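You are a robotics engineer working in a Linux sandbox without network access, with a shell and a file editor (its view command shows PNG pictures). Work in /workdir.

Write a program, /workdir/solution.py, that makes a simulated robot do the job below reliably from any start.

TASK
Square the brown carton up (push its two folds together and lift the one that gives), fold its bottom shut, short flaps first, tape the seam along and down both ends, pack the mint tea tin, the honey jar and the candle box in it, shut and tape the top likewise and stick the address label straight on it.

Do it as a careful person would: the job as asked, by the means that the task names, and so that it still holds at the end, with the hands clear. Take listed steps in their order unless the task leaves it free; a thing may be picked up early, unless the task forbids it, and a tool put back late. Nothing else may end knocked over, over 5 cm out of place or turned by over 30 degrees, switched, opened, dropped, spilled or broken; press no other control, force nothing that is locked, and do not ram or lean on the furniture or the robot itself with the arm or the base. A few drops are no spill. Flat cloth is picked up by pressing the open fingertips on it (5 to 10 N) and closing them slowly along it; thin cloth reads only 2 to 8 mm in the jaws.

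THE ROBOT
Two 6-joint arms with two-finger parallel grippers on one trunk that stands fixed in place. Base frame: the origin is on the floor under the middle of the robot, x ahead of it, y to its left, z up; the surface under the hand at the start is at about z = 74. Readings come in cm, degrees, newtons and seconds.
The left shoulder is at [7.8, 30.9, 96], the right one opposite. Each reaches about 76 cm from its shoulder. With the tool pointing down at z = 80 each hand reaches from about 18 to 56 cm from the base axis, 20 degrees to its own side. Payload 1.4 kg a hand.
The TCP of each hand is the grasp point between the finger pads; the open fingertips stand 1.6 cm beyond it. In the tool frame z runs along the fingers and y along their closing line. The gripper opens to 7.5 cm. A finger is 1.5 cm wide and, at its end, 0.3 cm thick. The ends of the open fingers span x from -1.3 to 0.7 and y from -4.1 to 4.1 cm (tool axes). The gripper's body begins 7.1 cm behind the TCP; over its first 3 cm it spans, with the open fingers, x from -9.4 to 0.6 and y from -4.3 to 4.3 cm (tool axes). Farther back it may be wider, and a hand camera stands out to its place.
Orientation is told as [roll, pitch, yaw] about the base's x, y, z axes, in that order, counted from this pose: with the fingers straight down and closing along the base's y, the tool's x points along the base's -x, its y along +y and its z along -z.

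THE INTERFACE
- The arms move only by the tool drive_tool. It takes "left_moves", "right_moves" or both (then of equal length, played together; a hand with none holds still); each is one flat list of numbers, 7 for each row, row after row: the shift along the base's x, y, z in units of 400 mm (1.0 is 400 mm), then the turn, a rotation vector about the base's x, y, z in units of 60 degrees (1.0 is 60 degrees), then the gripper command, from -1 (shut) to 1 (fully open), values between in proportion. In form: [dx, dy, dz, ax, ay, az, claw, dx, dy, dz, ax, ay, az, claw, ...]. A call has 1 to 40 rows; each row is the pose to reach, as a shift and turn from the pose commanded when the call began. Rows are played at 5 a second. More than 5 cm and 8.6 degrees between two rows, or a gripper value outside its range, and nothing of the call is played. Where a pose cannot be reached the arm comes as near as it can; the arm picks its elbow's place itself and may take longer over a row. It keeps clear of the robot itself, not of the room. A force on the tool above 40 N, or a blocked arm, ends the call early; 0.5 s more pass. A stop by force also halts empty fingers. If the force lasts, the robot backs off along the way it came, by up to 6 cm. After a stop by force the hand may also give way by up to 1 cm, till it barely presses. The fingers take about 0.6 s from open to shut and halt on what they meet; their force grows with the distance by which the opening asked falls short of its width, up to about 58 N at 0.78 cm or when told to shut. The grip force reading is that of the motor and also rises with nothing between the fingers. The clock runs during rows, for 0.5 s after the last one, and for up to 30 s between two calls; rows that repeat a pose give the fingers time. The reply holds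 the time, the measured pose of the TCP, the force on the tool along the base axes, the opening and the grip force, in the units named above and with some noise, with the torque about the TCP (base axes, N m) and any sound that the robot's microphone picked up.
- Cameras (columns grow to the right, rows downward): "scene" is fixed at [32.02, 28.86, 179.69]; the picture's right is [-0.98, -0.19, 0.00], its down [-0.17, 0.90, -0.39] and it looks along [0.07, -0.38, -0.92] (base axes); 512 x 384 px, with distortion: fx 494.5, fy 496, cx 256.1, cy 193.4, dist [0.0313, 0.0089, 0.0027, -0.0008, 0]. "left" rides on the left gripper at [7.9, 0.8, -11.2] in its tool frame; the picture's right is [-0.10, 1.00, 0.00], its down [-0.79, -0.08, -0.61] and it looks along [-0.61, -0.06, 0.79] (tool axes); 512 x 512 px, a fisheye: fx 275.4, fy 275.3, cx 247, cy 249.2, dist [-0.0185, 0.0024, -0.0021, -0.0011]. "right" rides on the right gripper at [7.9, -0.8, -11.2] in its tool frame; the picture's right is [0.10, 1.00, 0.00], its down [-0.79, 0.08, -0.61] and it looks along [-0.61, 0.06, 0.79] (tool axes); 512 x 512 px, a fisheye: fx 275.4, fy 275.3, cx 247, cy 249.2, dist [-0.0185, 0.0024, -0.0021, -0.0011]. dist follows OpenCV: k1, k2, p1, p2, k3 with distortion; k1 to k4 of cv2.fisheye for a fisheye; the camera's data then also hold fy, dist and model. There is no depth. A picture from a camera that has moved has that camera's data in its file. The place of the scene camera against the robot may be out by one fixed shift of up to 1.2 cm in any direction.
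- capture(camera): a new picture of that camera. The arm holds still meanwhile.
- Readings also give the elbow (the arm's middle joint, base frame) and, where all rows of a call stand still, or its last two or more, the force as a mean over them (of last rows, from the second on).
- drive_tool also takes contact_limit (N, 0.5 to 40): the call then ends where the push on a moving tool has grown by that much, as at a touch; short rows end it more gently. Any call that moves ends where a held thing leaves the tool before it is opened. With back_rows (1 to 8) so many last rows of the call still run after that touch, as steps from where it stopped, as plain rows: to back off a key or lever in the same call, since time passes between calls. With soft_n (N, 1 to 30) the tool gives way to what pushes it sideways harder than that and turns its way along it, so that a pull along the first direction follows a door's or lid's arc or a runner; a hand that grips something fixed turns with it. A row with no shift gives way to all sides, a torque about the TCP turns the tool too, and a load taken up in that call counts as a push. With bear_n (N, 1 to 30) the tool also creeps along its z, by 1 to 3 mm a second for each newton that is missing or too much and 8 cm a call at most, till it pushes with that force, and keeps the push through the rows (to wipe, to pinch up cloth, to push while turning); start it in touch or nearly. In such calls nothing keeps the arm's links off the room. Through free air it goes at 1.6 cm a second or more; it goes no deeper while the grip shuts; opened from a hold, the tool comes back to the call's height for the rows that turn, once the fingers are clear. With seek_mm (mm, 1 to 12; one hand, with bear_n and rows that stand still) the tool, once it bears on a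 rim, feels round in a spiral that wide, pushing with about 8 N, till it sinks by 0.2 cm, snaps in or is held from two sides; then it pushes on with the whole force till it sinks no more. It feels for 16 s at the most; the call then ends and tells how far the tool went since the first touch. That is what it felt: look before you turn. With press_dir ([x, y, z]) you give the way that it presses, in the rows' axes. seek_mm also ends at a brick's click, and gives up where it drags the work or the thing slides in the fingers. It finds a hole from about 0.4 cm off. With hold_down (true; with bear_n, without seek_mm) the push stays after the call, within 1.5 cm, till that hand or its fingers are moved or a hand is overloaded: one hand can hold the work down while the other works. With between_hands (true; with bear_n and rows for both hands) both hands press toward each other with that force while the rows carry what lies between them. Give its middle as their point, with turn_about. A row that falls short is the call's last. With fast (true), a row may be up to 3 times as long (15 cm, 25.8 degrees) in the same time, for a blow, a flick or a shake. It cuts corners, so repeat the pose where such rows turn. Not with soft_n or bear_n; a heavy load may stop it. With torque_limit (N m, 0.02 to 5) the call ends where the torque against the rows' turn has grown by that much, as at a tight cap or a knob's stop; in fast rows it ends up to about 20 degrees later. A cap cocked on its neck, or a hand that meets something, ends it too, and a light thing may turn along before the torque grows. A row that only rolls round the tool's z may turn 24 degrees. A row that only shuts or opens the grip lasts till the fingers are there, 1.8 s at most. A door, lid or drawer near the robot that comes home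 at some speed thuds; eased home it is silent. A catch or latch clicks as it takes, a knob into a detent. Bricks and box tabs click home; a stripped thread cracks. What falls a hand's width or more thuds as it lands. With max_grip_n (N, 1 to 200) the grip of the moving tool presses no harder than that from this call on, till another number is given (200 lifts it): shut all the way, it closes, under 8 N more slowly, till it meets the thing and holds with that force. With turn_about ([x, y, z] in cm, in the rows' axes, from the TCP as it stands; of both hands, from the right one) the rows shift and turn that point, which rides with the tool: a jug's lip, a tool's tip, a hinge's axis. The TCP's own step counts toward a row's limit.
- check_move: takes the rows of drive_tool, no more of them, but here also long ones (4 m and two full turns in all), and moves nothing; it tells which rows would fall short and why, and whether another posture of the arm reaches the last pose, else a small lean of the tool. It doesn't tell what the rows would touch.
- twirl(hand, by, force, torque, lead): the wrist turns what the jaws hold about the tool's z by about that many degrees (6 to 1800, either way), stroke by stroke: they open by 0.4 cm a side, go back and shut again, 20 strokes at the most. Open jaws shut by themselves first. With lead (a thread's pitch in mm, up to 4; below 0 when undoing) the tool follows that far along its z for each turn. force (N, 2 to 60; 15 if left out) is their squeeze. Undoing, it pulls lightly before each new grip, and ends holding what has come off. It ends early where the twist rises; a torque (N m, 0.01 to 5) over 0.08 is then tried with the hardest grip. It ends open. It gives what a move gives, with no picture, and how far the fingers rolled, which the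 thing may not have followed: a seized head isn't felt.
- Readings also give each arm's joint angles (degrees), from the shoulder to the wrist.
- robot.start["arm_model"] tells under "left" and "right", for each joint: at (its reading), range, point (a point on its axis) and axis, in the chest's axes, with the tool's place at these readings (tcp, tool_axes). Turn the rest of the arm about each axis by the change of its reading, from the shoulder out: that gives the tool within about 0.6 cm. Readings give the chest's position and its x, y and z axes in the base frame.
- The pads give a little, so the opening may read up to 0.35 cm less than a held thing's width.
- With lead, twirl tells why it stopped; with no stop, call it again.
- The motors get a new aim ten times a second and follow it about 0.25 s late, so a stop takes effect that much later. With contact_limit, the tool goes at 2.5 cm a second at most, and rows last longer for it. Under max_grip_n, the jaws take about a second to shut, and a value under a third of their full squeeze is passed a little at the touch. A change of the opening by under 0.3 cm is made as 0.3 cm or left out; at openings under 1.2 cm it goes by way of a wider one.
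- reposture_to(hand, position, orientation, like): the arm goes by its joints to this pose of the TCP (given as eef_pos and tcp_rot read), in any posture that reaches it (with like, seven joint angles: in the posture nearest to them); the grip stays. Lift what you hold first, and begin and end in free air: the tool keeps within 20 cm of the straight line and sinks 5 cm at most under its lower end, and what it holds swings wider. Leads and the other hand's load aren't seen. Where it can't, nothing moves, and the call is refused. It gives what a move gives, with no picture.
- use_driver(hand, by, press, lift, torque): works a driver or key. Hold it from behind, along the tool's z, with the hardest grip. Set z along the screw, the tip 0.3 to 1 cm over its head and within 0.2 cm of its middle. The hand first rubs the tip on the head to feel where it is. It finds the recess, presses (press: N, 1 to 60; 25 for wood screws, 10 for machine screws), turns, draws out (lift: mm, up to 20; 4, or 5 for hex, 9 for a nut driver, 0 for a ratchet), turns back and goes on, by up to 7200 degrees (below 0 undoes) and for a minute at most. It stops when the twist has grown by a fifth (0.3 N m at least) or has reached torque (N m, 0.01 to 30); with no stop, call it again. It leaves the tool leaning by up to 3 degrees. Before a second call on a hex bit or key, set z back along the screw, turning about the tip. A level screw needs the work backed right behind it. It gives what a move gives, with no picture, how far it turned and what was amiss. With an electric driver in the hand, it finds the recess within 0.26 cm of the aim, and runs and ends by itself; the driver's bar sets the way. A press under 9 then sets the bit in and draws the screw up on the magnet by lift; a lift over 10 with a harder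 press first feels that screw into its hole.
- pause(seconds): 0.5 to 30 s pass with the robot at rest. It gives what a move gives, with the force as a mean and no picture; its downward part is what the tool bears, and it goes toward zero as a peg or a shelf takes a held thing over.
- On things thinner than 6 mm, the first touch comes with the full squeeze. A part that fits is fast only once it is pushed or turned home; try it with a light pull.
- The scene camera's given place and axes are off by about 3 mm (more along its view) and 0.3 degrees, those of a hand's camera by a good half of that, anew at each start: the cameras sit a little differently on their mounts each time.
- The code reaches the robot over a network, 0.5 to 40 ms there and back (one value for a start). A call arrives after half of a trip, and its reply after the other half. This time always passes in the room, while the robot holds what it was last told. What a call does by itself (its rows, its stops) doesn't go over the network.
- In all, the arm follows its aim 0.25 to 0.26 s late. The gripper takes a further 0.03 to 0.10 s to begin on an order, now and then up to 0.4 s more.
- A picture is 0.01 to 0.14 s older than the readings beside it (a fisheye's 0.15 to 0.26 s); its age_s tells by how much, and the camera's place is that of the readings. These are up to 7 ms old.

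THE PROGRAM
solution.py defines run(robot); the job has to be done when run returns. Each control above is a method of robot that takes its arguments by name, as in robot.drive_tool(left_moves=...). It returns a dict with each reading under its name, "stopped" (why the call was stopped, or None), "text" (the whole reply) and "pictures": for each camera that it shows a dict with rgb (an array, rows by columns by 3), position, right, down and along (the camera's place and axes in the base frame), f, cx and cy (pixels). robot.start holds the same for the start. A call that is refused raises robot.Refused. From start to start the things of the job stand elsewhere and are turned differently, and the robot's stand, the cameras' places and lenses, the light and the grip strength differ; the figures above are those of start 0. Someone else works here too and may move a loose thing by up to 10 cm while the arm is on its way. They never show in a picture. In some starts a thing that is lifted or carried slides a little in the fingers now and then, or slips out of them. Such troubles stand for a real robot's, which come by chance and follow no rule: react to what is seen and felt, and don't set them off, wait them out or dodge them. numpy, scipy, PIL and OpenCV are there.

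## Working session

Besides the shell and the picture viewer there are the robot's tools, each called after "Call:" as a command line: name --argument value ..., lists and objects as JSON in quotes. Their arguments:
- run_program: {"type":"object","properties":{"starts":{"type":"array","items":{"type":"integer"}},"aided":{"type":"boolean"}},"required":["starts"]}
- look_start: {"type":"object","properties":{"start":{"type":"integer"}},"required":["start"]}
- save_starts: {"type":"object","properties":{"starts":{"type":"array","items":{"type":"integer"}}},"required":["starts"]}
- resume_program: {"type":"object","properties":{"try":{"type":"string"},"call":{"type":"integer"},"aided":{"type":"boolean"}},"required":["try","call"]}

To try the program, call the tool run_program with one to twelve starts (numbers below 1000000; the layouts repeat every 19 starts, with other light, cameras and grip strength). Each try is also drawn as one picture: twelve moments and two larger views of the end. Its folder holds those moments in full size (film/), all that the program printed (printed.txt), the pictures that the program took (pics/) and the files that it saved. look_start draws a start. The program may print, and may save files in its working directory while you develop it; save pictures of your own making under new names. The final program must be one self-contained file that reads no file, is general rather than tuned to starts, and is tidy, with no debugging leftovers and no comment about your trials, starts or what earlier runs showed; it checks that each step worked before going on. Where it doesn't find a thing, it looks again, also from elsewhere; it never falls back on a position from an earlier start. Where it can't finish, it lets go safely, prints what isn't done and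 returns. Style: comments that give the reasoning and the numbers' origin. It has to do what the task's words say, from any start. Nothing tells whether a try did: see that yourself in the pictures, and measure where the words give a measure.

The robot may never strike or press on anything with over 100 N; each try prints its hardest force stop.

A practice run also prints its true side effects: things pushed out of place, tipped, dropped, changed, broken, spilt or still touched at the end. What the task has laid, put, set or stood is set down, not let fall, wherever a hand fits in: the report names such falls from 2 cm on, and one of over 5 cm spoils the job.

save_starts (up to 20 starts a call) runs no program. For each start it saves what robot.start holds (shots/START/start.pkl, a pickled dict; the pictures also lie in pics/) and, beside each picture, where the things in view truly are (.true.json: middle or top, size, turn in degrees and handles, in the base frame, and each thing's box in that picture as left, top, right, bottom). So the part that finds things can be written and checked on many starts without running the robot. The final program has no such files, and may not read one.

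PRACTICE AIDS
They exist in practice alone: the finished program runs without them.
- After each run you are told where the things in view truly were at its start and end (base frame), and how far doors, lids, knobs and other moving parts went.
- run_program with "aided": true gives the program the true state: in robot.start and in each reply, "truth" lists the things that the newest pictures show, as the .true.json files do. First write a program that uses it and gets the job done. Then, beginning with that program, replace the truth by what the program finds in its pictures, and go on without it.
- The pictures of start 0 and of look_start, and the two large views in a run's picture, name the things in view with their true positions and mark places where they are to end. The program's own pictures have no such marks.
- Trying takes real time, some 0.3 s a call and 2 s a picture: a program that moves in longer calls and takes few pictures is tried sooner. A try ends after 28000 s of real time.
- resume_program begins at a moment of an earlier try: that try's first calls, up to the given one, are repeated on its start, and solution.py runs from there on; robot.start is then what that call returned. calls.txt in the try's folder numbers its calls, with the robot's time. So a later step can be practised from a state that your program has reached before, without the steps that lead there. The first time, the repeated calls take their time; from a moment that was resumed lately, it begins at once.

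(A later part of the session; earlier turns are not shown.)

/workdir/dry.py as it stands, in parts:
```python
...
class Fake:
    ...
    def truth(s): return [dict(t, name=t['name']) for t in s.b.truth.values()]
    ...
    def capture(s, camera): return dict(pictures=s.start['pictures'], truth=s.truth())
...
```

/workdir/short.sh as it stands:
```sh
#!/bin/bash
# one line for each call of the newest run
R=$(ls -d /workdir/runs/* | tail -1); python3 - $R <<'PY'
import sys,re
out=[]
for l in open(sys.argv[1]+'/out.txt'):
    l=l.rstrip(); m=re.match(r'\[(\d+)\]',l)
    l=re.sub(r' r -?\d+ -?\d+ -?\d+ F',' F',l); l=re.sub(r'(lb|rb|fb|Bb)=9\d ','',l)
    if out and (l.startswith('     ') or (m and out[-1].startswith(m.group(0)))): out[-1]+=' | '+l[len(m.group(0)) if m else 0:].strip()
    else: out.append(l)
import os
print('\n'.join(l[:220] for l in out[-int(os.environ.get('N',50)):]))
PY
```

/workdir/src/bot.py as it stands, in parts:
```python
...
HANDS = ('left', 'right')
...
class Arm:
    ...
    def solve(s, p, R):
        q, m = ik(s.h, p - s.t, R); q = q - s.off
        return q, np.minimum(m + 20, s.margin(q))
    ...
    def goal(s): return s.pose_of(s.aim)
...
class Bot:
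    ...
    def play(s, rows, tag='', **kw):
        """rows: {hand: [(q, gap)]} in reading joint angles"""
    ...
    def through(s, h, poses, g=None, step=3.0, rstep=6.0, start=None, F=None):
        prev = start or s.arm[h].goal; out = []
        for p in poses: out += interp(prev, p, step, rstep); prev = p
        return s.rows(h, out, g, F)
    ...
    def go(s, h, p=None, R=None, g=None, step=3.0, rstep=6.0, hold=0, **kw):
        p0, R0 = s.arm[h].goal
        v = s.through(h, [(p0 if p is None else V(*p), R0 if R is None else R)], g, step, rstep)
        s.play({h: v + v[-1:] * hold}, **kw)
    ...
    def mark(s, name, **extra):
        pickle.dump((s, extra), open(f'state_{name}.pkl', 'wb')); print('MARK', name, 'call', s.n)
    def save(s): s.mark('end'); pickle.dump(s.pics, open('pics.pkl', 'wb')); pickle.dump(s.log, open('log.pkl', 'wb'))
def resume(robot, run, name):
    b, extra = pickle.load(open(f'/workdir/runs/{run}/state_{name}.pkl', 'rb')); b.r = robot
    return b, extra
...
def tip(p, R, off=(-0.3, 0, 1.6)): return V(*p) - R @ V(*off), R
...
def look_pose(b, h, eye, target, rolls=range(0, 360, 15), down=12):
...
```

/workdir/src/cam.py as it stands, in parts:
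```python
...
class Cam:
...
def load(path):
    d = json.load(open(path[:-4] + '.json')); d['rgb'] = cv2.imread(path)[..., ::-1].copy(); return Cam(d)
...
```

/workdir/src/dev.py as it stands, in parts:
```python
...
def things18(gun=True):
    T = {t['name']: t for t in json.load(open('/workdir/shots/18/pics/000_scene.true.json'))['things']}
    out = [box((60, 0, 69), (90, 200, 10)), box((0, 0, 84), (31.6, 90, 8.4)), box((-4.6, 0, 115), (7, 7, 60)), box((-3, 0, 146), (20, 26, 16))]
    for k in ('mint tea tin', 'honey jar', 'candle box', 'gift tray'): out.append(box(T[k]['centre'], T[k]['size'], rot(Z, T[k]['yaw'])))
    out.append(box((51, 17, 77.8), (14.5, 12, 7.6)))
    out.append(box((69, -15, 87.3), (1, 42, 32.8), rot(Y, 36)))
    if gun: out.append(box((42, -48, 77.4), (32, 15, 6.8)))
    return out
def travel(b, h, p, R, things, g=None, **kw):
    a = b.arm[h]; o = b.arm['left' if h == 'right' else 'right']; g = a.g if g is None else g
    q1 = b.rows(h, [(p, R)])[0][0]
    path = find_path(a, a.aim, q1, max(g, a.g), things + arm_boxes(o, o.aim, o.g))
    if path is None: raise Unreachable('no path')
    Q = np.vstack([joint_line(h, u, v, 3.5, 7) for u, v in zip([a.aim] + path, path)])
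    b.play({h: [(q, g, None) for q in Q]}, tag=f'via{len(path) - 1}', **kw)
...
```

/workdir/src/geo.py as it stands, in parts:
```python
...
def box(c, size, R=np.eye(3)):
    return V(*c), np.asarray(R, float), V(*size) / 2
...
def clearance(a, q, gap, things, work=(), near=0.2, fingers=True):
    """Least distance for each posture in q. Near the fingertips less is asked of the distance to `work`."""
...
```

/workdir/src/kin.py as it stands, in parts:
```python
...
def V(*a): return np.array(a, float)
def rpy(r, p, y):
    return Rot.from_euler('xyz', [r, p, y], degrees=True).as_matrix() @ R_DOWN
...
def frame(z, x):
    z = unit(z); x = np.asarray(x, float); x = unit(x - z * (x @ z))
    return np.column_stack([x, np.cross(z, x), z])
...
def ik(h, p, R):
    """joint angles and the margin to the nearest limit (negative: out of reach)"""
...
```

View /workdir/v/a.png

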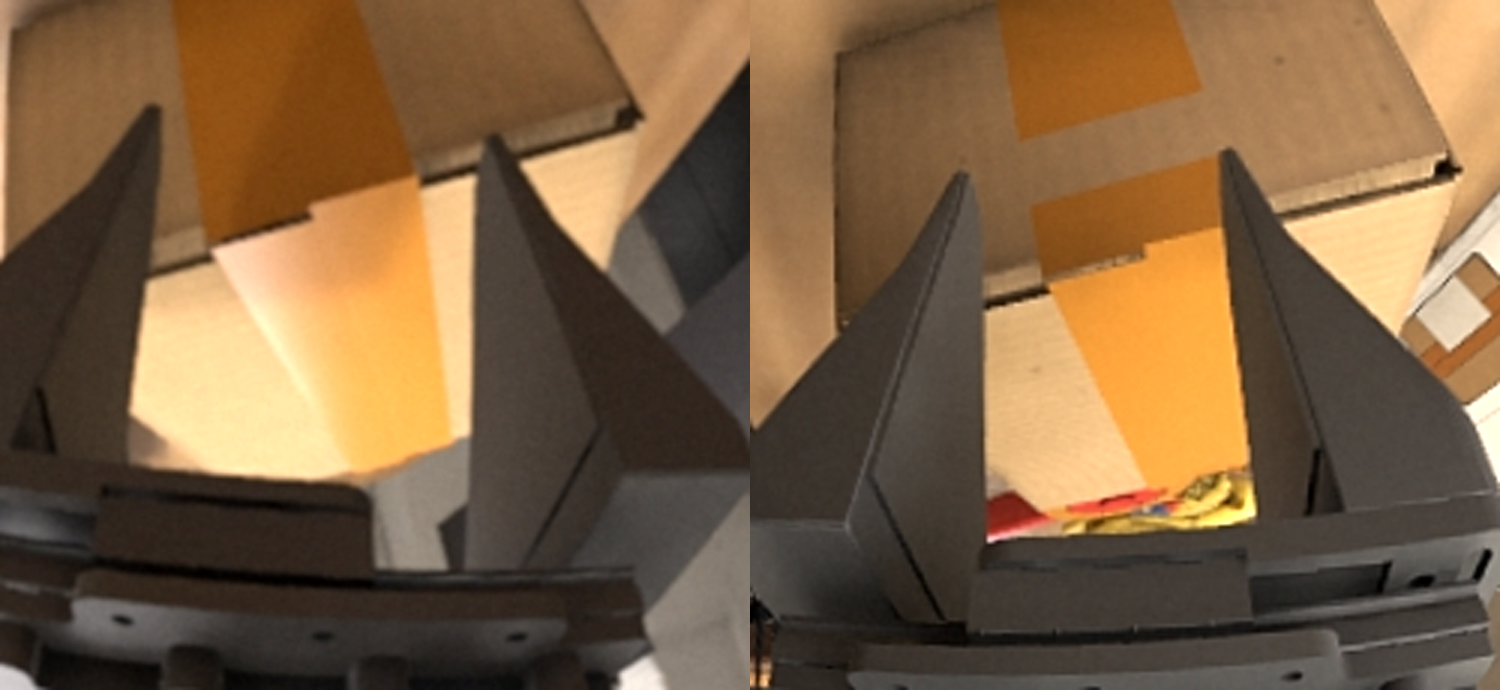

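```bash
cd /workdir && cat > src/exp.py <<'EOF'
from dev import *
def T18():
    T = things18(False)
    return T[:4] + T[7:]
def label_pose(P, d, az, pitch, flip):
    z = rot(Z, az) @ d
    return tip(P, rot(np.cross(Z, d), pitch) @ frame(z, np.cross(Z, z) * flip))
def run(robot):
    b, e = resume(robot, '076_start18', 'end')
    try:
        T = T18(); C, Rc = V(38.3, -14.4, 79), rot(Z, -69); ex, ey = Rc[:, 0], Rc[:, 1]; W = [box(C, (22.8, 15.8, 10.3), Rc)]
        G = [box((41.9, -50.5, 77), (32, 15, 6), rot(Z, 46))]
        h = 'right'; travel(b, h, *look_pose(b, h, C + ex * 16 - ey * 20 + Z * 20, C + Z * 7 - ey * 2.8, down=-18), T + W + G)
        h = 'left'; a = b.arm[h]; a.trim = 0; top = C + Z * 5.15 - ey * 2.8
        at = lambda th, r=10.0, up=0: label_pose(top + ex * (5.7 - r * math.cos(math.radians(th))) + Z * (r * math.sin(math.radians(th)) + up), ex, 20, 36, 1)
        for th in (48, 20, 4): q, m = a.solve(*at(th)); print(th, q, m, clearance(a, q, 0, W), clearance(a, q, 2, W))
        show = lambda: (b.capture('right'), print(b.truth.get('address label')))
        travel(b, h, *at(48, up=4), T + W); b.go(h, hold=5); show(); b.mark('over')
        b.go(h, *at(48, up=0), step=0.5, hold=3); show()
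        for seg in ((44, 38, 32), (26, 20, 15), (10, 7, 4.5)):
            b.play({h: b.through(h, [at(t) for t in seg], step=0.5)}); show()
        b.mark('laid')
        b.go(h, g=1.2, hold=4); show()
        b.go(h, a.goal[0] - ex * 1.5 + Z * 0.3, step=0.4); show()
        b.go(h, a.goal[0] - ex * 2.5 + Z * 0.5, step=0.4); show()
        b.go(h, a.goal[0] - ex * 4 + Z * 4, step=1); show(); b.capture('scene')
    finally: b.save()
EOF
python3 dry.py | cut -c1-150 | grep -v "^{"
```

```text
48 [ 67.54  23.47 116.8  -17.2  107.69 -87.65] 25.64976204781476 [6.54] [6.16]
20 [ 67.44  25.37 126.41 -28.73 107.61 -87.71] 25.585746388158483 [2.88] [2.16]
4 [ 67.41  29.75 128.78 -35.49 107.59 -87.73] 25.57078204939559 [0.24] [-0.56]
MARK over call 374
MARK laid call 382
MARK end call 391
DRY OK
```

Call:
resume_program --try "076_start18" --call 370 --aided true

```text
start 18: the program ran to its end; ended at 837 s after 21 calls; force stops 0; side effects: none; picture: runs/077_start18/film.png
truly, at the start (base frame, cm): brown carton middle [40.7, -8.1, 74.2], turned -85.0 degrees; mint tea tin middle [31.5, 24.4, 78.0], turned -90.0 degrees; brown carton inside top [36.5, -8.5, 81.8], turned -85.0 degrees; honey jar middle [31.5, 17.0, 77.8], turned -90.0 degrees; candle box middle [31.5, 9.6, 77.1], turned 0.0 degrees; address label middle [49.4, 17.0, 81.5], turned -90.0 degrees; brown carton front bottom flap middle [32.1, -8.8, 74.2], turned to 0.0 degrees (shut 90.0, open 0.0); brown carton left bottom flap middle [32.2, -5.3, 74.8], turned to 0.0 degrees (shut 90.0, open 0.0); brown carton left wall middle [40.4, -4.6, 74.8], turned to 2.0 degrees (shut 90.0, open 0.0); brown carton back bottom flap middle [33.3, -23.8, 75.1], turned to 0.0 degrees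 (shut 90.0, open 0.0); brown carton back wall middle [41.9, -23.1, 75.1], turned to 178.0 degrees (shut 90.0, open 0.0); brown carton left top flap middle [48.7, -4.0, 74.8], turned to 0.0 degrees (shut 90.0, open 0.0); brown carton front top flap middle [49.3, -7.4, 74.2], turned to 0.0 degrees (shut 90.0, open 0.0); brown carton back top flap middle [50.5, -22.4, 75.1], turned to 0.0 degrees (shut 90.0, open 0.0); gift tray middle [31.5, 17.0, 74.7], turned -90.0 degrees; leaflet middle [69.0, -15.0, 87.3], turned -90.0 degrees
truly, at the end (base frame, cm): brown carton middle [45.5, -11.7, 79.0], turned -69.0 degrees; address label middle [35.6, -15.0, 84.0], turned -159.0 degrees; brown carton left top flap middle [36.0, -7.7, 83.4], turned to 90.0 degrees (shut 90.0, open 0.0); brown carton left wall middle [34.5, -4.2, 79.0], turned to 87.5 degrees (shut 90.0, open 0.0); brown carton right top flap middle [40.9, -21.6, 83.1], turned to 95.1 degrees (shut 90.0, open 0.0); brown carton back top flap middle [35.0, -16.3, 83.8], turned to 90.3 degrees (shut 90.0, open 0.0); brown carton back wall middle [31.4, -17.7, 79.0], turned to 92.5 degrees (shut 90.0, open 0.0); brown carton right wall middle [42.4, -25.1, 79.0], turned to 87.5 degrees (shut 90.0, open 0.0); brown carton front top flap middle [42.0, -13.0, 83.8], turned to 90.3 degrees (shut 90.0, open 0.0); gift tray middle [31.5, 17.0, 74.7], turned -90.0 degrees; red tape gun middle [41.9, -50.2, 76.9], turned 46.0 degrees; label feeder middle [52.0, 17.0, 77.7], turned -90.0 degrees; leaflet middle [69.0, -15.0, 87.3], turned -90.0 degrees
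truly, parts that move: brown carton front bottom flap turns from 90 (shut) to 0 (open) degrees: 0 at the start, 0 to 0 on the way, 0 at the end; brown carton left bottom flap turns from 90 (shut) to 0 (open) degrees: 0 at the start, 0 to 0 on the way, 0 at the end; brown carton left wall turns from 90 (shut) to 0 (open) degrees: 2 at the start, 2 to 87.5 on the way, 87.5 at the end; brown carton back bottom flap turns from 90 (shut) to 0 (open) degrees: 0 at the start, 0 to 0 on the way, 0 at the end; brown carton back wall turns from 90 (shut) to 0 (open) degrees: 178 at the start, 92.5 to 178 on the way, 92.5 at the end; brown carton left top flap turns from 90 (shut) to 0 (open) degrees: 0 at the start, 0 to 90 on the way, 90 at the end; brown carton front top flap turns from 90 (shut) to 0 (open) degrees: 0 at the start, 0 to 90.3 on the way, 90.3 at the end; brown carton back top flap turns from 90 (shut) to 0 (open) degrees: 0 at the start, 0 to 90.3 on the way, 90.3 at the end
wall 57
```

```bash
cd /workdir && N=32 ./short.sh | sed "s/'name': 'address label', //; s/'size': \[7.6, 11.4, 0.0\], //"; python3 - <<'EOF'
import cv2,numpy as np,glob
fs=sorted(glob.glob('runs/077_start18/pics/*_right.png'))[-9:]
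ims=[cv2.resize(cv2.imread(f)[20:260,100:420],None,fx=1.5,fy=1.5,interpolation=cv2.INTER_CUBIC)[::-1,::-1] for f in fs]
cv2.imwrite('v/a.png',np.vstack([np.hstack(ims[i:i+3]) for i in (0,3,6)]))
EOF
```

```text
[371] via0 r 30.4 -28.9 88.7 e -0.7 -0.1 0.0 F 3 0 2
48 [ 67.54  23.47 116.8  -17.2  107.69 -87.65] 25.64976204781476 [6.54] [6.16]
20 [ 67.44  25.37 126.41 -28.73 107.61 -87.71] 25.585746388158483 [2.88] [2.16]
4 [ 67.41  29.75 128.78 -35.49 107.59 -87.73] 25.57078204939559 [0.24] [-0.56]
[372] via0 l 34.6 -13.4 96.5 e 0.3 -0.1 0.6 F -2 5 -0
[373]  l 34.6 -13.4 96.5 e 0.1 -0.3 0.4 F -2 5 -0
{'centre': [36.6, -16.9, 93.1], 'yaw': -159.0, 'tilt': 46, 'foot_top_z': [89.2, 97.0]}
MARK over call 374
[375]  l 34.6 -13.4 92.5 e -0.1 -0.0 -0.1 F 0 -1 2
{'centre': [36.5, -16.6, 88.5], 'yaw': -159.0, 'tilt': 47, 'foot_top_z': [84.4, 92.5]}
[377]  l 34.0 -11.7 90.4 e -0.1 -0.1 -0.1 F 1 -0 3
{'centre': [35.9, -15.8, 87.1], 'yaw': -159.0, 'tilt': 35, 'foot_top_z': [84.0, 90.3]}
[379]  l 33.6 -10.6 87.7 e -0.1 -0.1 -0.1 F -1 -0 2
{'centre': [35.7, -15.3, 85.8], 'yaw': -159.0, 'tilt': 18, 'foot_top_z': [84.0, 87.6]}
[381]  l 33.4 -10.3 85.9 e -0.0 -0.2 0.4 F -2 2 6
{'centre': [35.7, -15.3, 85.1], 'yaw': -159.0, 'tilt': 1, 'foot_top_z': [84.0, 86.2]}
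MARK laid call 382
[383]  l 33.4 -10.3 85.9 e -0.0 -0.2 0.1 F -1 -0 3
{'centre': [35.6, -15.1, 84.7], 'yaw': -159.0, 'tilt': 7, 'foot_top_z': [84.0, 85.5]}
[385]  l 32.9 -8.9 86.2 e 0.1 -0.3 -0.1 F 1 -4 -2
{'centre': [35.6, -15.0, 84.3], 'yaw': -159.0, 'tilt': 2, 'foot_top_z': [84.0, 84.7]}
[387]  l 32.0 -6.6 86.7 e 0.1 -0.0 -0.3 F 1 -4 -3
{'centre': [35.6, -15.0, 84.0], 'yaw': -159.0, 'tilt': 1, 'foot_top_z': [84.0, 84.1]}
[389]  l 30.6 -2.8 90.7 e 0.0 -0.1 -0.1 F 0 -5 -2
{'centre': [35.6, -15.0, 84.0], 'yaw': -159.0, 'tilt': 1, 'foot_top_z': [84.0, 84.1]}
MARK end call 391
```

View /workdir/v/a.png

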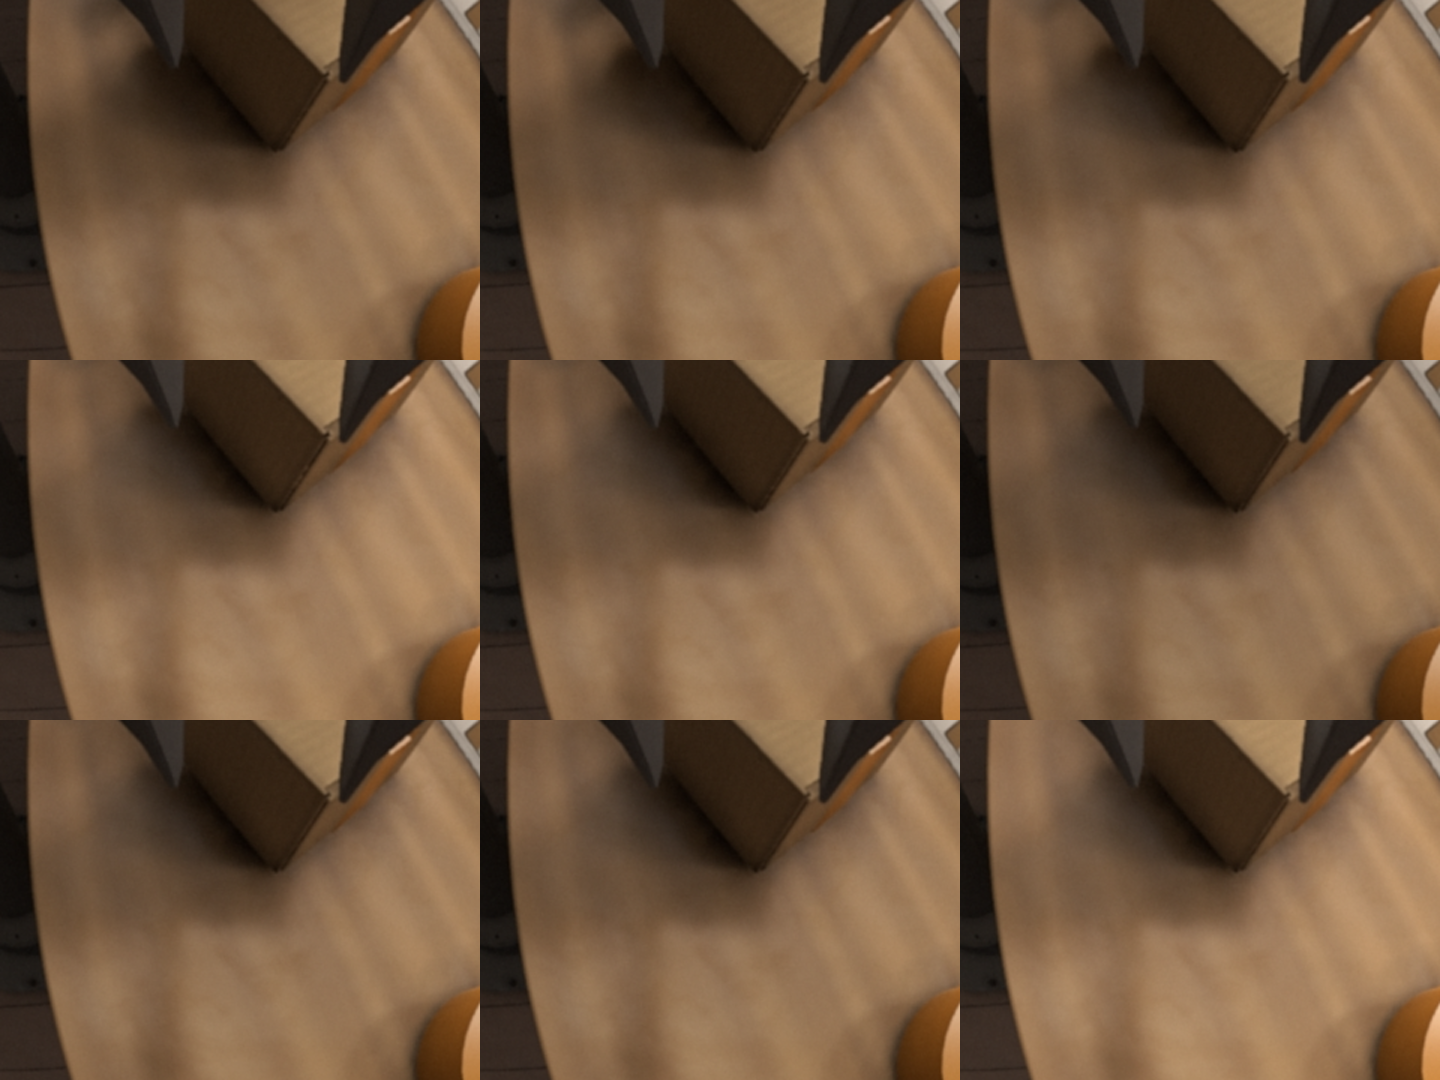

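```bash
cd /workdir && python3 - <<'EOF'
import cv2,numpy as np,glob
fs=sorted(glob.glob('runs/077_start18/pics/*_right.png'))[-9:]
ims=[cv2.resize(cv2.imread(f)[230:400,180:400],None,fx=2,fy=2,interpolation=cv2.INTER_CUBIC)[::-1,::-1] for f in (fs[1],fs[4],fs[8])]
s=cv2.imread(sorted(glob.glob('runs/077_start18/pics/*_scene.png'))[-1])
s=cv2.resize(s[20:270,170:450],None,fx=3,fy=3,interpolation=cv2.INTER_CUBIC)
top=np.hstack(ims); pad=np.zeros((s.shape[0],top.shape[1]-s.shape[1],3),np.uint8)
cv2.imwrite('v/a.png',np.vstack([top,np.hstack([s,pad])]))
EOF
```

```text
(no output)
```

View /workdir/v/a.png

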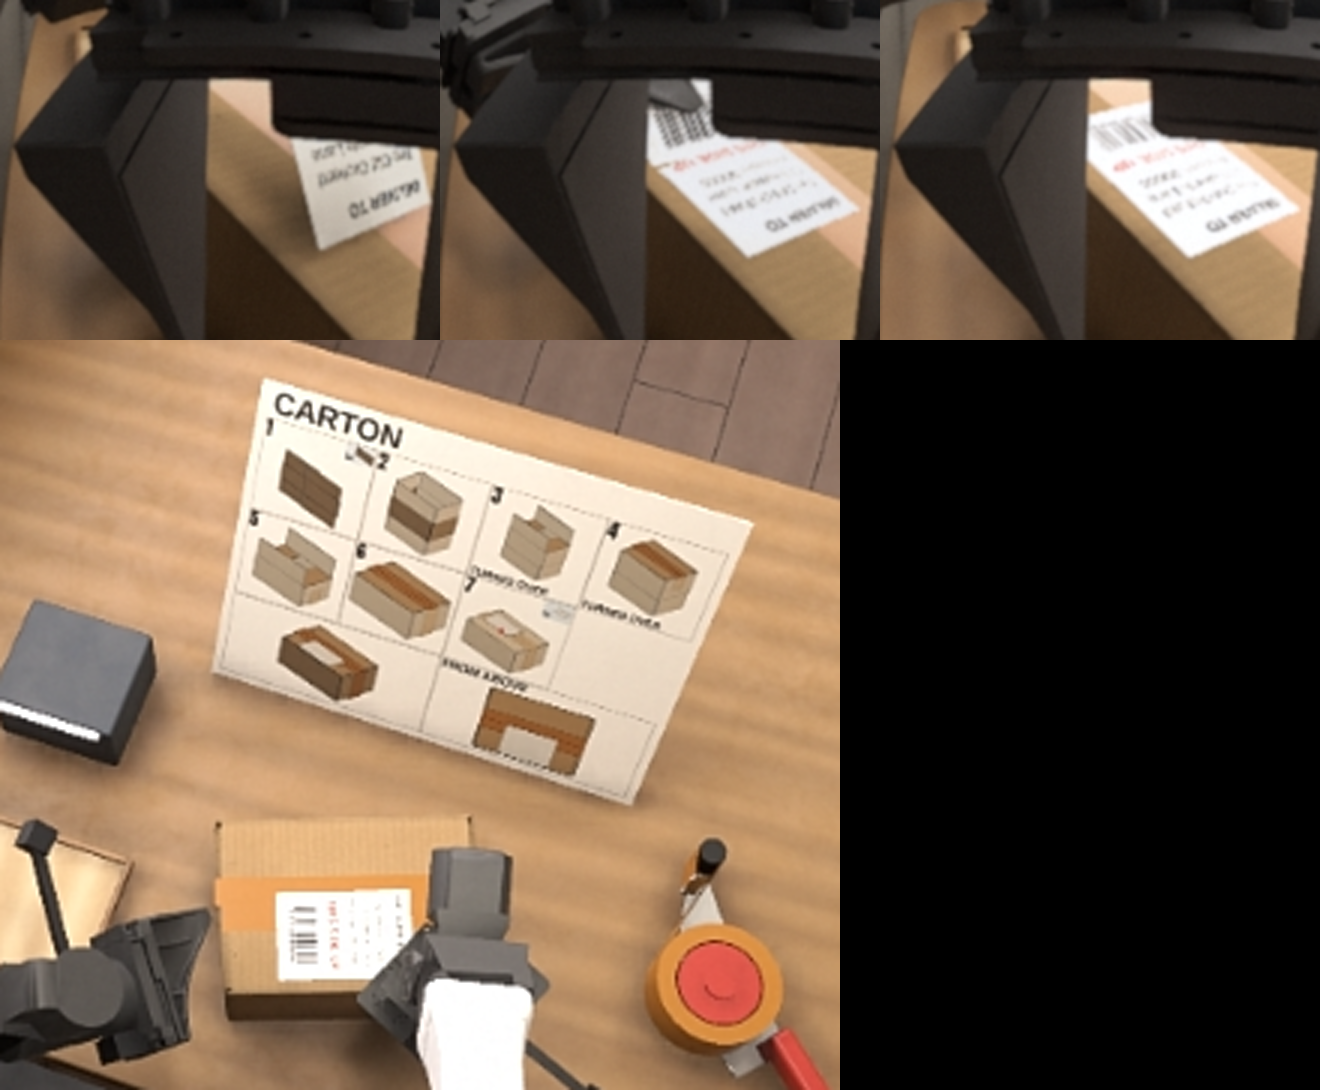

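```bash
cd /workdir && cat fitm.py; cat lay.py; python3 - <<'EOF'
import sys; sys.path.insert(0,'src')
import pickle, numpy as np
from bot import *
for r in ('004_start18','004_start37'):
    P=pickle.load(open(f'runs/{r}/pics.pkl','rb')); print(len(P), [c.name[0] for c in P], P[1].__dict__.keys())
for c in P[::3]:
    if c.name!='scene': print(c.name, c.q, c.p)
EOF
```

```text
import sys,pickle; sys.path.insert(0,'src')
from kin import *
from scipy.optimize import least_squares
np.set_printoptions(precision=2,suppress=True,linewidth=200)
def grav(h,q):
    p,R,pts,ax=fk(h,q,True)
    ms=[(1.2,(pts[1]+pts[2])/2,1),(1.0,(pts[2]+pts[3])/2,2),(0.45,pts[3],3),(0.35,pts[4],4),(0.75,pts[4]+R@V(0.5,0,6),5)]
    return np.array([sum(np.cross(c-pts[j],-Z*m*0.098)@ax[j] for m,c,k in ms if k>=j) for j in range(6)])
def fit(h,rs,use,show=True):
    Q=np.array([ik(h,r['p'],r['R'])[0] for r in rs]); E=np.array([ik(h,*r['cmd'])[0] for r in rs])-Q
    G=np.array([grav(h,q) for q in Q])
    names=dict(off=6,t=3,rb=3,cam=3,camp=3,sag=6,back=6,gain=6); sig=dict(off=20,t=20,rb=10,cam=1,camp=0.4,sag=5,back=2,gain=5)
    def un(x):
        d={k:np.zeros(n) for k,n in names.items()}; i=0
        for k in use: d[k]=x[i:i+names[k]]; i+=names[k]
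        return d
    def f(x):
        d=un(x); out=[]
        for r,q,e,g in zip(rs,Q,E,G):
            p,R=fk(h,q+d['off']+d['sag']*g+d['back']*np.sign(e)+d['gain']*(q-V(0,20,90,50,90,0))/100); b=V(6,30*SIDE[h],96); Rb=from_rotvec(d['rb'])
            p=b+Rb@(p-b)+d['t']+R@d['camp']; R=Rb@R@from_rotvec(d['cam'])
            out.append(np.r_[(p-r['p']-r['dp']),rotvec(R@(from_rotvec(r['w'])@r['R']).T)*0.4])
        return np.r_[np.ravel(out),np.concatenate([d[k]/sig[k]*0.2 for k in use])]
    s=least_squares(f,np.zeros(sum(names[k] for k in use)),loss='soft_l1',f_scale=0.4); d=un(s.x); r=s.fun[:6*len(rs)].reshape(-1,6)
    if show: print('  ',h,'rms',r.std(0)*[1,1,1,2.5,2.5,2.5],' '.join(f'{k}={d[k]}' for k in use))
    return d,r
if __name__=='__main__':
  for use in [['off'],['off','t'],['off','t','cam','camp'],['off','t','cam','camp','sag'],['off','t','cam','camp','back']]:
    print(use)
    for h in ('right','left'):
      for run in sys.argv[1:]:
        res=pickle.load(open(f'runs/{run}/cal.pkl','rb'))
        fit(h,[r for r in res if r['h']==h and r['n']>90],use)
import sys, json, glob, cv2, numpy as np
sys.path.insert(0, 'src'); from kin import *
def truth(n):
    T = {}
    for f in glob.glob(f'/workdir/shots/{n}/pics/*.true.json'):
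        for t in json.load(open(f))['things']: T[t['name']] = t
    if 'brown carton' not in T:
        t = T.get('brown carton back wall') or T['brown carton left wall']; ey = -V(*t['axis']); ex = np.cross(ey, Z)
        T['brown carton'] = dict(centre=list(V(*t['centre']) - ex * (15.1 if 'back' in t['name'] else -3.5)), yaw=np.degrees(np.arctan2(ex[1], ex[0])))
    return T
if __name__ == '__main__':
    S = 2.6; ims = []
    for n in range(19):
        T = truth(n); im = np.full((200, 310, 3), 255, np.uint8)
        px = lambda p: (int((45 - p[1]) * S), int((85 - p[0]) * S))
        def rect(c, size, yaw, col):
            R = rot(Z, yaw); P = [px(V(*c[:2], 0) + R @ V(a * size[0] / 2, b * size[1] / 2, 0)) for a, b in ((1, 1), (1, -1), (-1, -1), (-1, 1))]
            cv2.polylines(im, [np.array(P)], True, col)
        for y in (0, -20): cv2.line(im, px((10, y)), px((85, y)), (220, 220, 220))
        for x in (20, 40, 60): cv2.line(im, px((x, 45)), px((x, -75)), (220, 220, 220))
        t = T['brown carton']; ex = rot(Z, t['yaw']) @ X; rect(V(*t['centre']) + ex * 7.5, (37, 24.6), t['yaw'], (0, 100, 180))
        for k, col in (('gift tray', (0, 0, 0)), ('mint tea tin', (0, 160, 0)), ('honey jar', (0, 180, 220)), ('candle box', (180, 0, 180)), ('address label', (200, 0, 0)), ('leaflet', (120, 120, 120)), ('red tape gun', (0, 0, 255))):
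            if k in T: rect(T[k]['centre'], T[k]['size'], T[k]['yaw'], col)
        for y in (30, -30): cv2.circle(im, px((6, y)), int(47 * S), (200, 200, 255))
        cv2.putText(im, str(n), (3, 15), 0, 0.5, (0, 0, 0)); cv2.rectangle(im, (0, 0), (309, 199), (0, 0, 0)); ims.append(im)
    ims.append(ims[0] * 0)
    cv2.imwrite('v/a.png', np.vstack([np.hstack(ims[i:i + 5]) for i in range(0, 20, 5)]))Traceback (most recent call last):
  File "<stdin>", line 5, in <module>
AttributeError: 'tuple' object has no attribute 'name'
```

```bash
cd /workdir && python3 - <<'EOF'
import cv2,numpy as np
ims=[cv2.putText(cv2.resize(cv2.imread(f'shots/{n}/pics/000_scene.png'),None,fx=.75,fy=.75,interpolation=cv2.INTER_AREA),str(n),(5,20),0,0.7,(0,255,0),2) for n in range(19)]
ims.append(ims[0]*0)
cv2.imwrite('v/a.png',np.vstack([np.hstack(ims[i:i+5]) for i in range(0,20,5)]))
EOF
```

```text
(no output)
```

View /workdir/v/a.png

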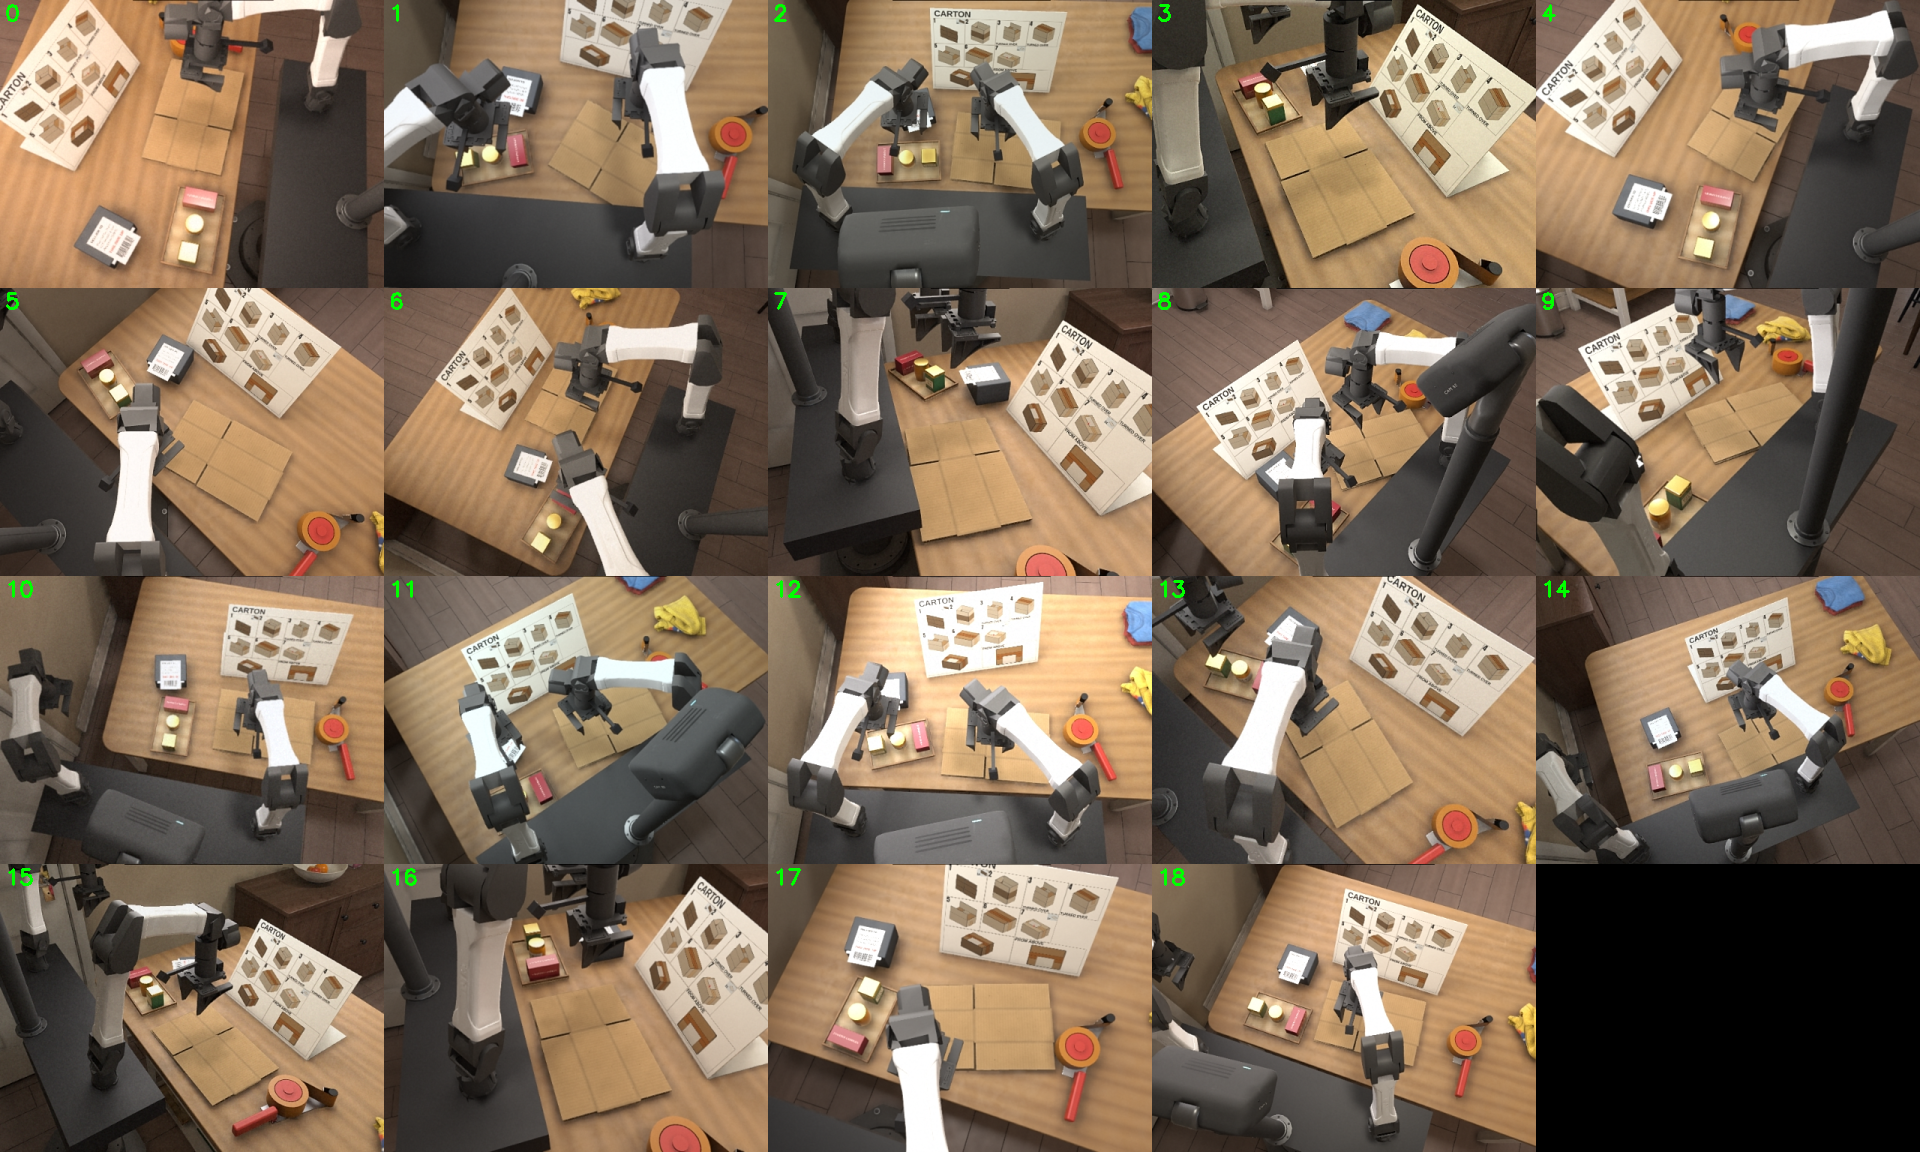

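```bash
cd /workdir && python3 - <<'EOF'
import sys; sys.path.insert(0,'src')
import pickle, numpy as np
from bot import *
from lay import truth
for n in range(19):
    T=truth(n); t=T.get('leaflet'); S=pickle.load(open(f'shots/{n}/start.pkl','rb')); print(n, t and (t['centre'],t['yaw'],t['tilt']), S['left_eef_pos'],S['right_eef_pos'], np.round(S['pictures']['scene']['position']), round(S['pictures']['scene']['f']), round(S['pictures']['left']['f']), S['pictures']['left']['rgb'].shape)
P=pickle.load(open('runs/004_start18/pics.pkl','rb')); print(len(P), [type(x) for x in P[1]])
print({k:(v if k!='rgb' else 0) for k,v in S['pictures']['left'].items()})
EOF
python3 fitm.py 004_start18 004_start37 | cut -c1-220
```

```text
0 None [27.99, 43.22, 96.94] [33.91, -24.45, 100.4] [ 32.  29. 180.] 494 275 (512, 512, 3)
1 ([67.0, -26.2, 87.3], -100.0, 0) [25.73, 8.54, 101.71] [34.89, -25.66, 97.16] [ 15. -13. 174.] 431 275 (512, 512, 3)
2 None [31.42, 11.21, 97.11] [30.21, -13.42, 97.05] [ -2.  -6. 204.] 508 275 (512, 512, 3)
3 None [31.08, 12.52, 97.08] [35.52, -24.11, 97.09] [ 18. -73. 143.] 456 275 (512, 512, 3)
4 None [28.95, 41.99, 97.1] [27.97, -18.22, 100.85] [ 24.  25. 180.] 477 275 (512, 512, 3)
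5 None [24.85, 48.28, 102.11] [26.39, -6.01, 97.03] [ 24. -25. 178.] 433 275 (512, 512, 3)
6 ([76.8, -26.5, 87.3], -93.0, 0) [26.65, 6.16, 99.32] [35.52, -22.3, 97.18] [ 27.  16. 173.] 360 275 (512, 512, 3)
7 None [26.27, 7.55, 97.06] [29.63, -15.09, 102.09] [ 12. -82. 142.] 455 275 (512, 512, 3)
8 ([65.5, -7.0, 87.3], -90.0, 0) [26.53, 6.33, 97.19] [28.74, -16.7, 101.59] [-13.  41. 188.] 508 275 (512, 512, 3)
9 ([62.2, -22.2, 87.3], -92.0, 0) [29.52, 41.29, 96.78] [33.22, -21.19, 97.06] [-18.  45. 156.] 508 275 (512, 512, 3)
10 None [29.02, 42.0, 97.1] [33.38, -20.84, 97.07] [  1.  -8. 216.] 508 275 (512, 512, 3)
11 None [33.59, 20.57, 97.04] [26.54, -4.91, 97.12] [ -7.  25. 203.] 508 275 (512, 512, 3)
12 None [30.91, 24.82, 96.99] [26.57, -7.54, 101.15] [  0.  -1. 205.] 508 275 (512, 512, 3)
13 None [29.81, 14.96, 101.57] [30.82, -11.82, 97.07] [ 22. -36. 173.] 453 275 (512, 512, 3)
14 None [29.5, 40.82, 96.75] [27.46, -18.86, 102.86] [-10.   6. 218.] 508 275 (512, 512, 3)
15 None [28.85, 42.56, 97.02] [34.13, -27.31, 97.16] [-10. -96. 166.] 508 275 (512, 512, 3)
16 None [30.68, 12.57, 97.1] [31.29, -10.96, 97.1] [ 13. -68. 143.] 458 275 (512, 512, 3)
17 None [27.96, 43.86, 96.75] [29.48, -15.44, 99.11] [ 24. -26. 179.] 508 275 (512, 512, 3)
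18 ([69.0, -15.0, 87.3], -90.0, 0) [24.88, 47.79, 96.93] [31.69, -9.42, 97.66] [ -1. -21. 209.] 508 275 (512, 512, 3)
45 [<class 'dict'>, <class 'dict'>]
{'position': array([ 16.88,  48.4 , 108.28]), 'right': array([0.08, 1.  , 0.  ]), 'down': array([ 0.79, -0.07,  0.6 ]), 'along': array([ 0.6 , -0.05, -0.8 ]), 'f': 275.4, 'cx': 247.0, 'cy': 249.2, 'fy': 275.3, 'dist': array([-0.02,  0.  , -0.  , -0.  ]), 'model': 'fisheye', 'age_s': 0.168, 'rgb': 0}
['off']
   right rms [0.36 0.97 1.22 0.69 0.7  0.32] off=[-2.7   7.11 -6.93  9.99 -2.73 -4.18]
   right rms [0.44 1.06 1.39 0.8  0.95 0.34] off=[-2.84  7.63 -6.36  9.13 -3.04 -4.3 ]
   left rms [0.35 0.24 0.21 0.52 0.4  0.61] off=[-0.13  1.91 -2.53  3.11  1.11 -3.39]
   left rms [0.47 0.25 0.29 0.38 0.54 0.67] off=[ 0.27  2.04 -2.59  2.92  1.66 -3.11]
['off', 't']
   right rms [0.4  0.23 0.18 0.36 0.41 0.31] off=[ 0.09 -0.89  0.23 10.67 -2.59 -1.5 ] t=[ 3.86 -0.88 -1.01]
   right rms [0.47 0.2  0.24 0.41 0.53 0.31] off=[ 0.24 -1.51  0.76 10.89 -2.9  -1.32] t=[ 4.22 -0.91 -1.67]
   left rms [0.24 0.19 0.22 0.5  0.4  0.6 ] off=[ 0.09 -0.03  1.58  1.1   1.2  -3.2 ] t=[ 0.77 -0.74  0.46]
   left rms [0.35 0.19 0.33 0.39 0.54 0.67] off=[-0.06 -0.32  2.28  0.54  1.52 -3.36] t=[ 0.59 -1.17  0.47]
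['off', 't', 'cam', 'camp']
   right rms [0.42 0.18 0.18 0.35 0.39 0.3 ] off=[ 0.13 -1.08  0.48 10.61 -2.74 -1.46] t=[ 4.01 -0.91 -1.35] cam=[ 0.22  0.06 -0.02] camp=[-0.05  0.02 -0.38]
   right rms [0.46 0.18 0.24 0.43 0.42 0.31] off=[ 0.1  -1.42  0.65 10.7  -2.69 -1.4 ] t=[ 4.12 -0.83 -1.56] cam=[-0.37  0.26 -0.03] camp=[0.09 0.05 0.1 ]
   left rms [0.23 0.14 0.2  0.44 0.39 0.58] off=[-0.16  0.14  1.09  1.36  1.31 -3.42] t=[ 0.45 -0.84  0.1 ] cam=[ 0.34  0.19 -0.03] camp=[-0.22  0.08 -0.19]
   left rms [0.23 0.17 0.3  0.41 0.53 0.67] off=[-0.42 -0.23  1.6   1.18  1.37 -3.61] t=[ 0.22 -1.11  0.12] cam=[ 0.08 -0.1   0.06] camp=[-0.37 -0.12  0.02]
['off', 't', 'cam', 'camp', 'sag']
   right rms [0.41 0.18 0.16 0.33 0.33 0.28] off=[ 0.01 -0.65  0.37 10.37 -2.79 -1.57] t=[ 3.95 -0.88 -1.02] cam=[ 0.18  0.03 -0.02] camp=[-0.03  0.04 -0.14] sag=[ 0.   -0.04  0.03  0.17  2.93  2.85]
   right rms [0.44 0.17 0.22 0.4  0.47 0.29] off=[-0.1  -0.84  0.57 10.53 -2.78 -1.59] t=[ 4.02 -0.78 -1.28] cam=[-0.38  0.26 -0.04] camp=[0.11 0.07 0.29] sag=[ 0.   -0.06  0.02 -0.13  2.76  2.4 ]
   left rms [0.22 0.15 0.19 0.45 0.33 0.57] off=[-0.09 -2.42  1.99  1.39  1.33 -3.38] t=[ 0.72 -1.11 -0.2 ] cam=[ 0.28  0.1  -0.04] camp=[-0.22  0.09 -0.11] sag=[0.   0.14 0.01 0.33 1.64 1.42]
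   left rms [0.21 0.18 0.29 0.41 0.49 0.63] off=[-0.34 -2.99  2.85  1.13  1.41 -3.56] t=[ 0.49 -1.37 -0.09] cam=[ 0.01 -0.28  0.06] camp=[-0.37 -0.1   0.19] sag=[ 0.    0.16 -0.05  0.57  2.95  0.13]
['off', 't', 'cam', 'camp', 'back']
   right rms [0.39 0.14 0.17 0.33 0.38 0.2 ] off=[ 0.17 -0.9   0.3  10.66 -2.78 -1.43] t=[ 3.93 -0.96 -1.27] cam=[ 0.18 -0.06 -0.03] camp=[-0.08  0.05 -0.29] back=[-0.2  -0.1  -0.01  0.02 -0.32 -0.17]
   right rms [0.43 0.15 0.24 0.39 0.46 0.2 ] off=[ 0.15 -1.3   0.56 10.74 -2.74 -1.38] t=[ 4.06 -0.89 -1.49] cam=[-0.38  0.14 -0.04] camp=[0.04 0.08 0.18] back=[-0.19 -0.07  0.01  0.1  -0.24 -0.15]
   left rms [0.22 0.15 0.2  0.41 0.4  0.58] off=[-0.19  0.14  1.29  1.15  1.31 -3.44] t=[ 0.47 -0.88  0.14] cam=[ 0.34  0.16 -0.03] camp=[-0.23  0.09 -0.24] back=[-0.06 -0.02 -0.02  0.07 -0.11 -0.07]
   left rms [0.22 0.16 0.29 0.37 0.54 0.66] off=[-0.48 -0.2   1.79  0.94  1.4  -3.63] t=[ 0.21 -1.16  0.18] cam=[ 0.09 -0.15  0.06] camp=[-0.37 -0.11 -0.03] back=[-0.12 -0.02 -0.02  0.07 -0.16 -0.14]
```

```bash
cd /workdir && cat > ba.py <<'EOF'
import sys,pickle,time; sys.path.insert(0,'src')
from bot import *
import cv2
from scipy.optimize import least_squares
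def load4(run):
    out=[]
    for pic,r in pickle.load(open(f'runs/{run}/pics.pkl','rb')):
        c=Cam(pic); out.append(c); c.name='scene'
        if c.fish:
            h=min(HANDS,key=lambda h:np.linalg.norm(V(*r[h+'_eef_pos'])-c.p)); c.name=h; p,R=V(*r[h+'_eef_pos']),rpy(*r[h+'_tcp_rot'])
            c.q=(ik(h,p,R)[0]+np.delete(r[h+'_joint angles'],2))/2; c.mount=(R.T@(c.p-p),R.T@c.R); c.gap=r[h+'_finger_gap']
    return out
if __name__=='__main__':
    P=pickle.load(open('runs/004_start18/pics.pkl','rb')); print(P[1][0].keys(),P[1][1].keys())
    C=load4('004_start18')
    for c in C[::4]:
        if c.fish: print(c.name,c.q,c.p,c.mount[0],c.gap)
    cv2.imwrite('v/a.png',np.vstack([np.hstack([cv2.resize(c.rgb[...,::-1],(256,256),interpolation=cv2.INTER_AREA) for c in C[i:i+7]]) for i in (1,12,24,36)]))
EOF
python3 ba.py
```

```text
dict_keys(['position', 'right', 'down', 'along', 'f', 'cx', 'cy', 'fy', 'dist', 'model', 'age_s', 'rgb']) dict_keys(['n', 'kind', 'cam', 'truth', 'last', 'p', 'R'])Traceback (most recent call last):
  File "/workdir/ba.py", line 15, in <module>
    C=load4('004_start18')
  File "/workdir/ba.py", line 10, in load4
    h=min(HANDS,key=lambda h:np.linalg.norm(V(*r[h+'_eef_pos'])-c.p)); c.name=h; p,R=V(*r[h+'_eef_pos']),rpy(*r[h+'_tcp_rot'])
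  File "/workdir/ba.py", line 10, in <lambda>
    h=min(HANDS,key=lambda h:np.linalg.norm(V(*r[h+'_eef_pos'])-c.p)); c.name=h; p,R=V(*r[h+'_eef_pos']),rpy(*r[h+'_tcp_rot'])
                                               ~^^^^^^^^^^^^^^
KeyError: 'left_eef_pos'
```

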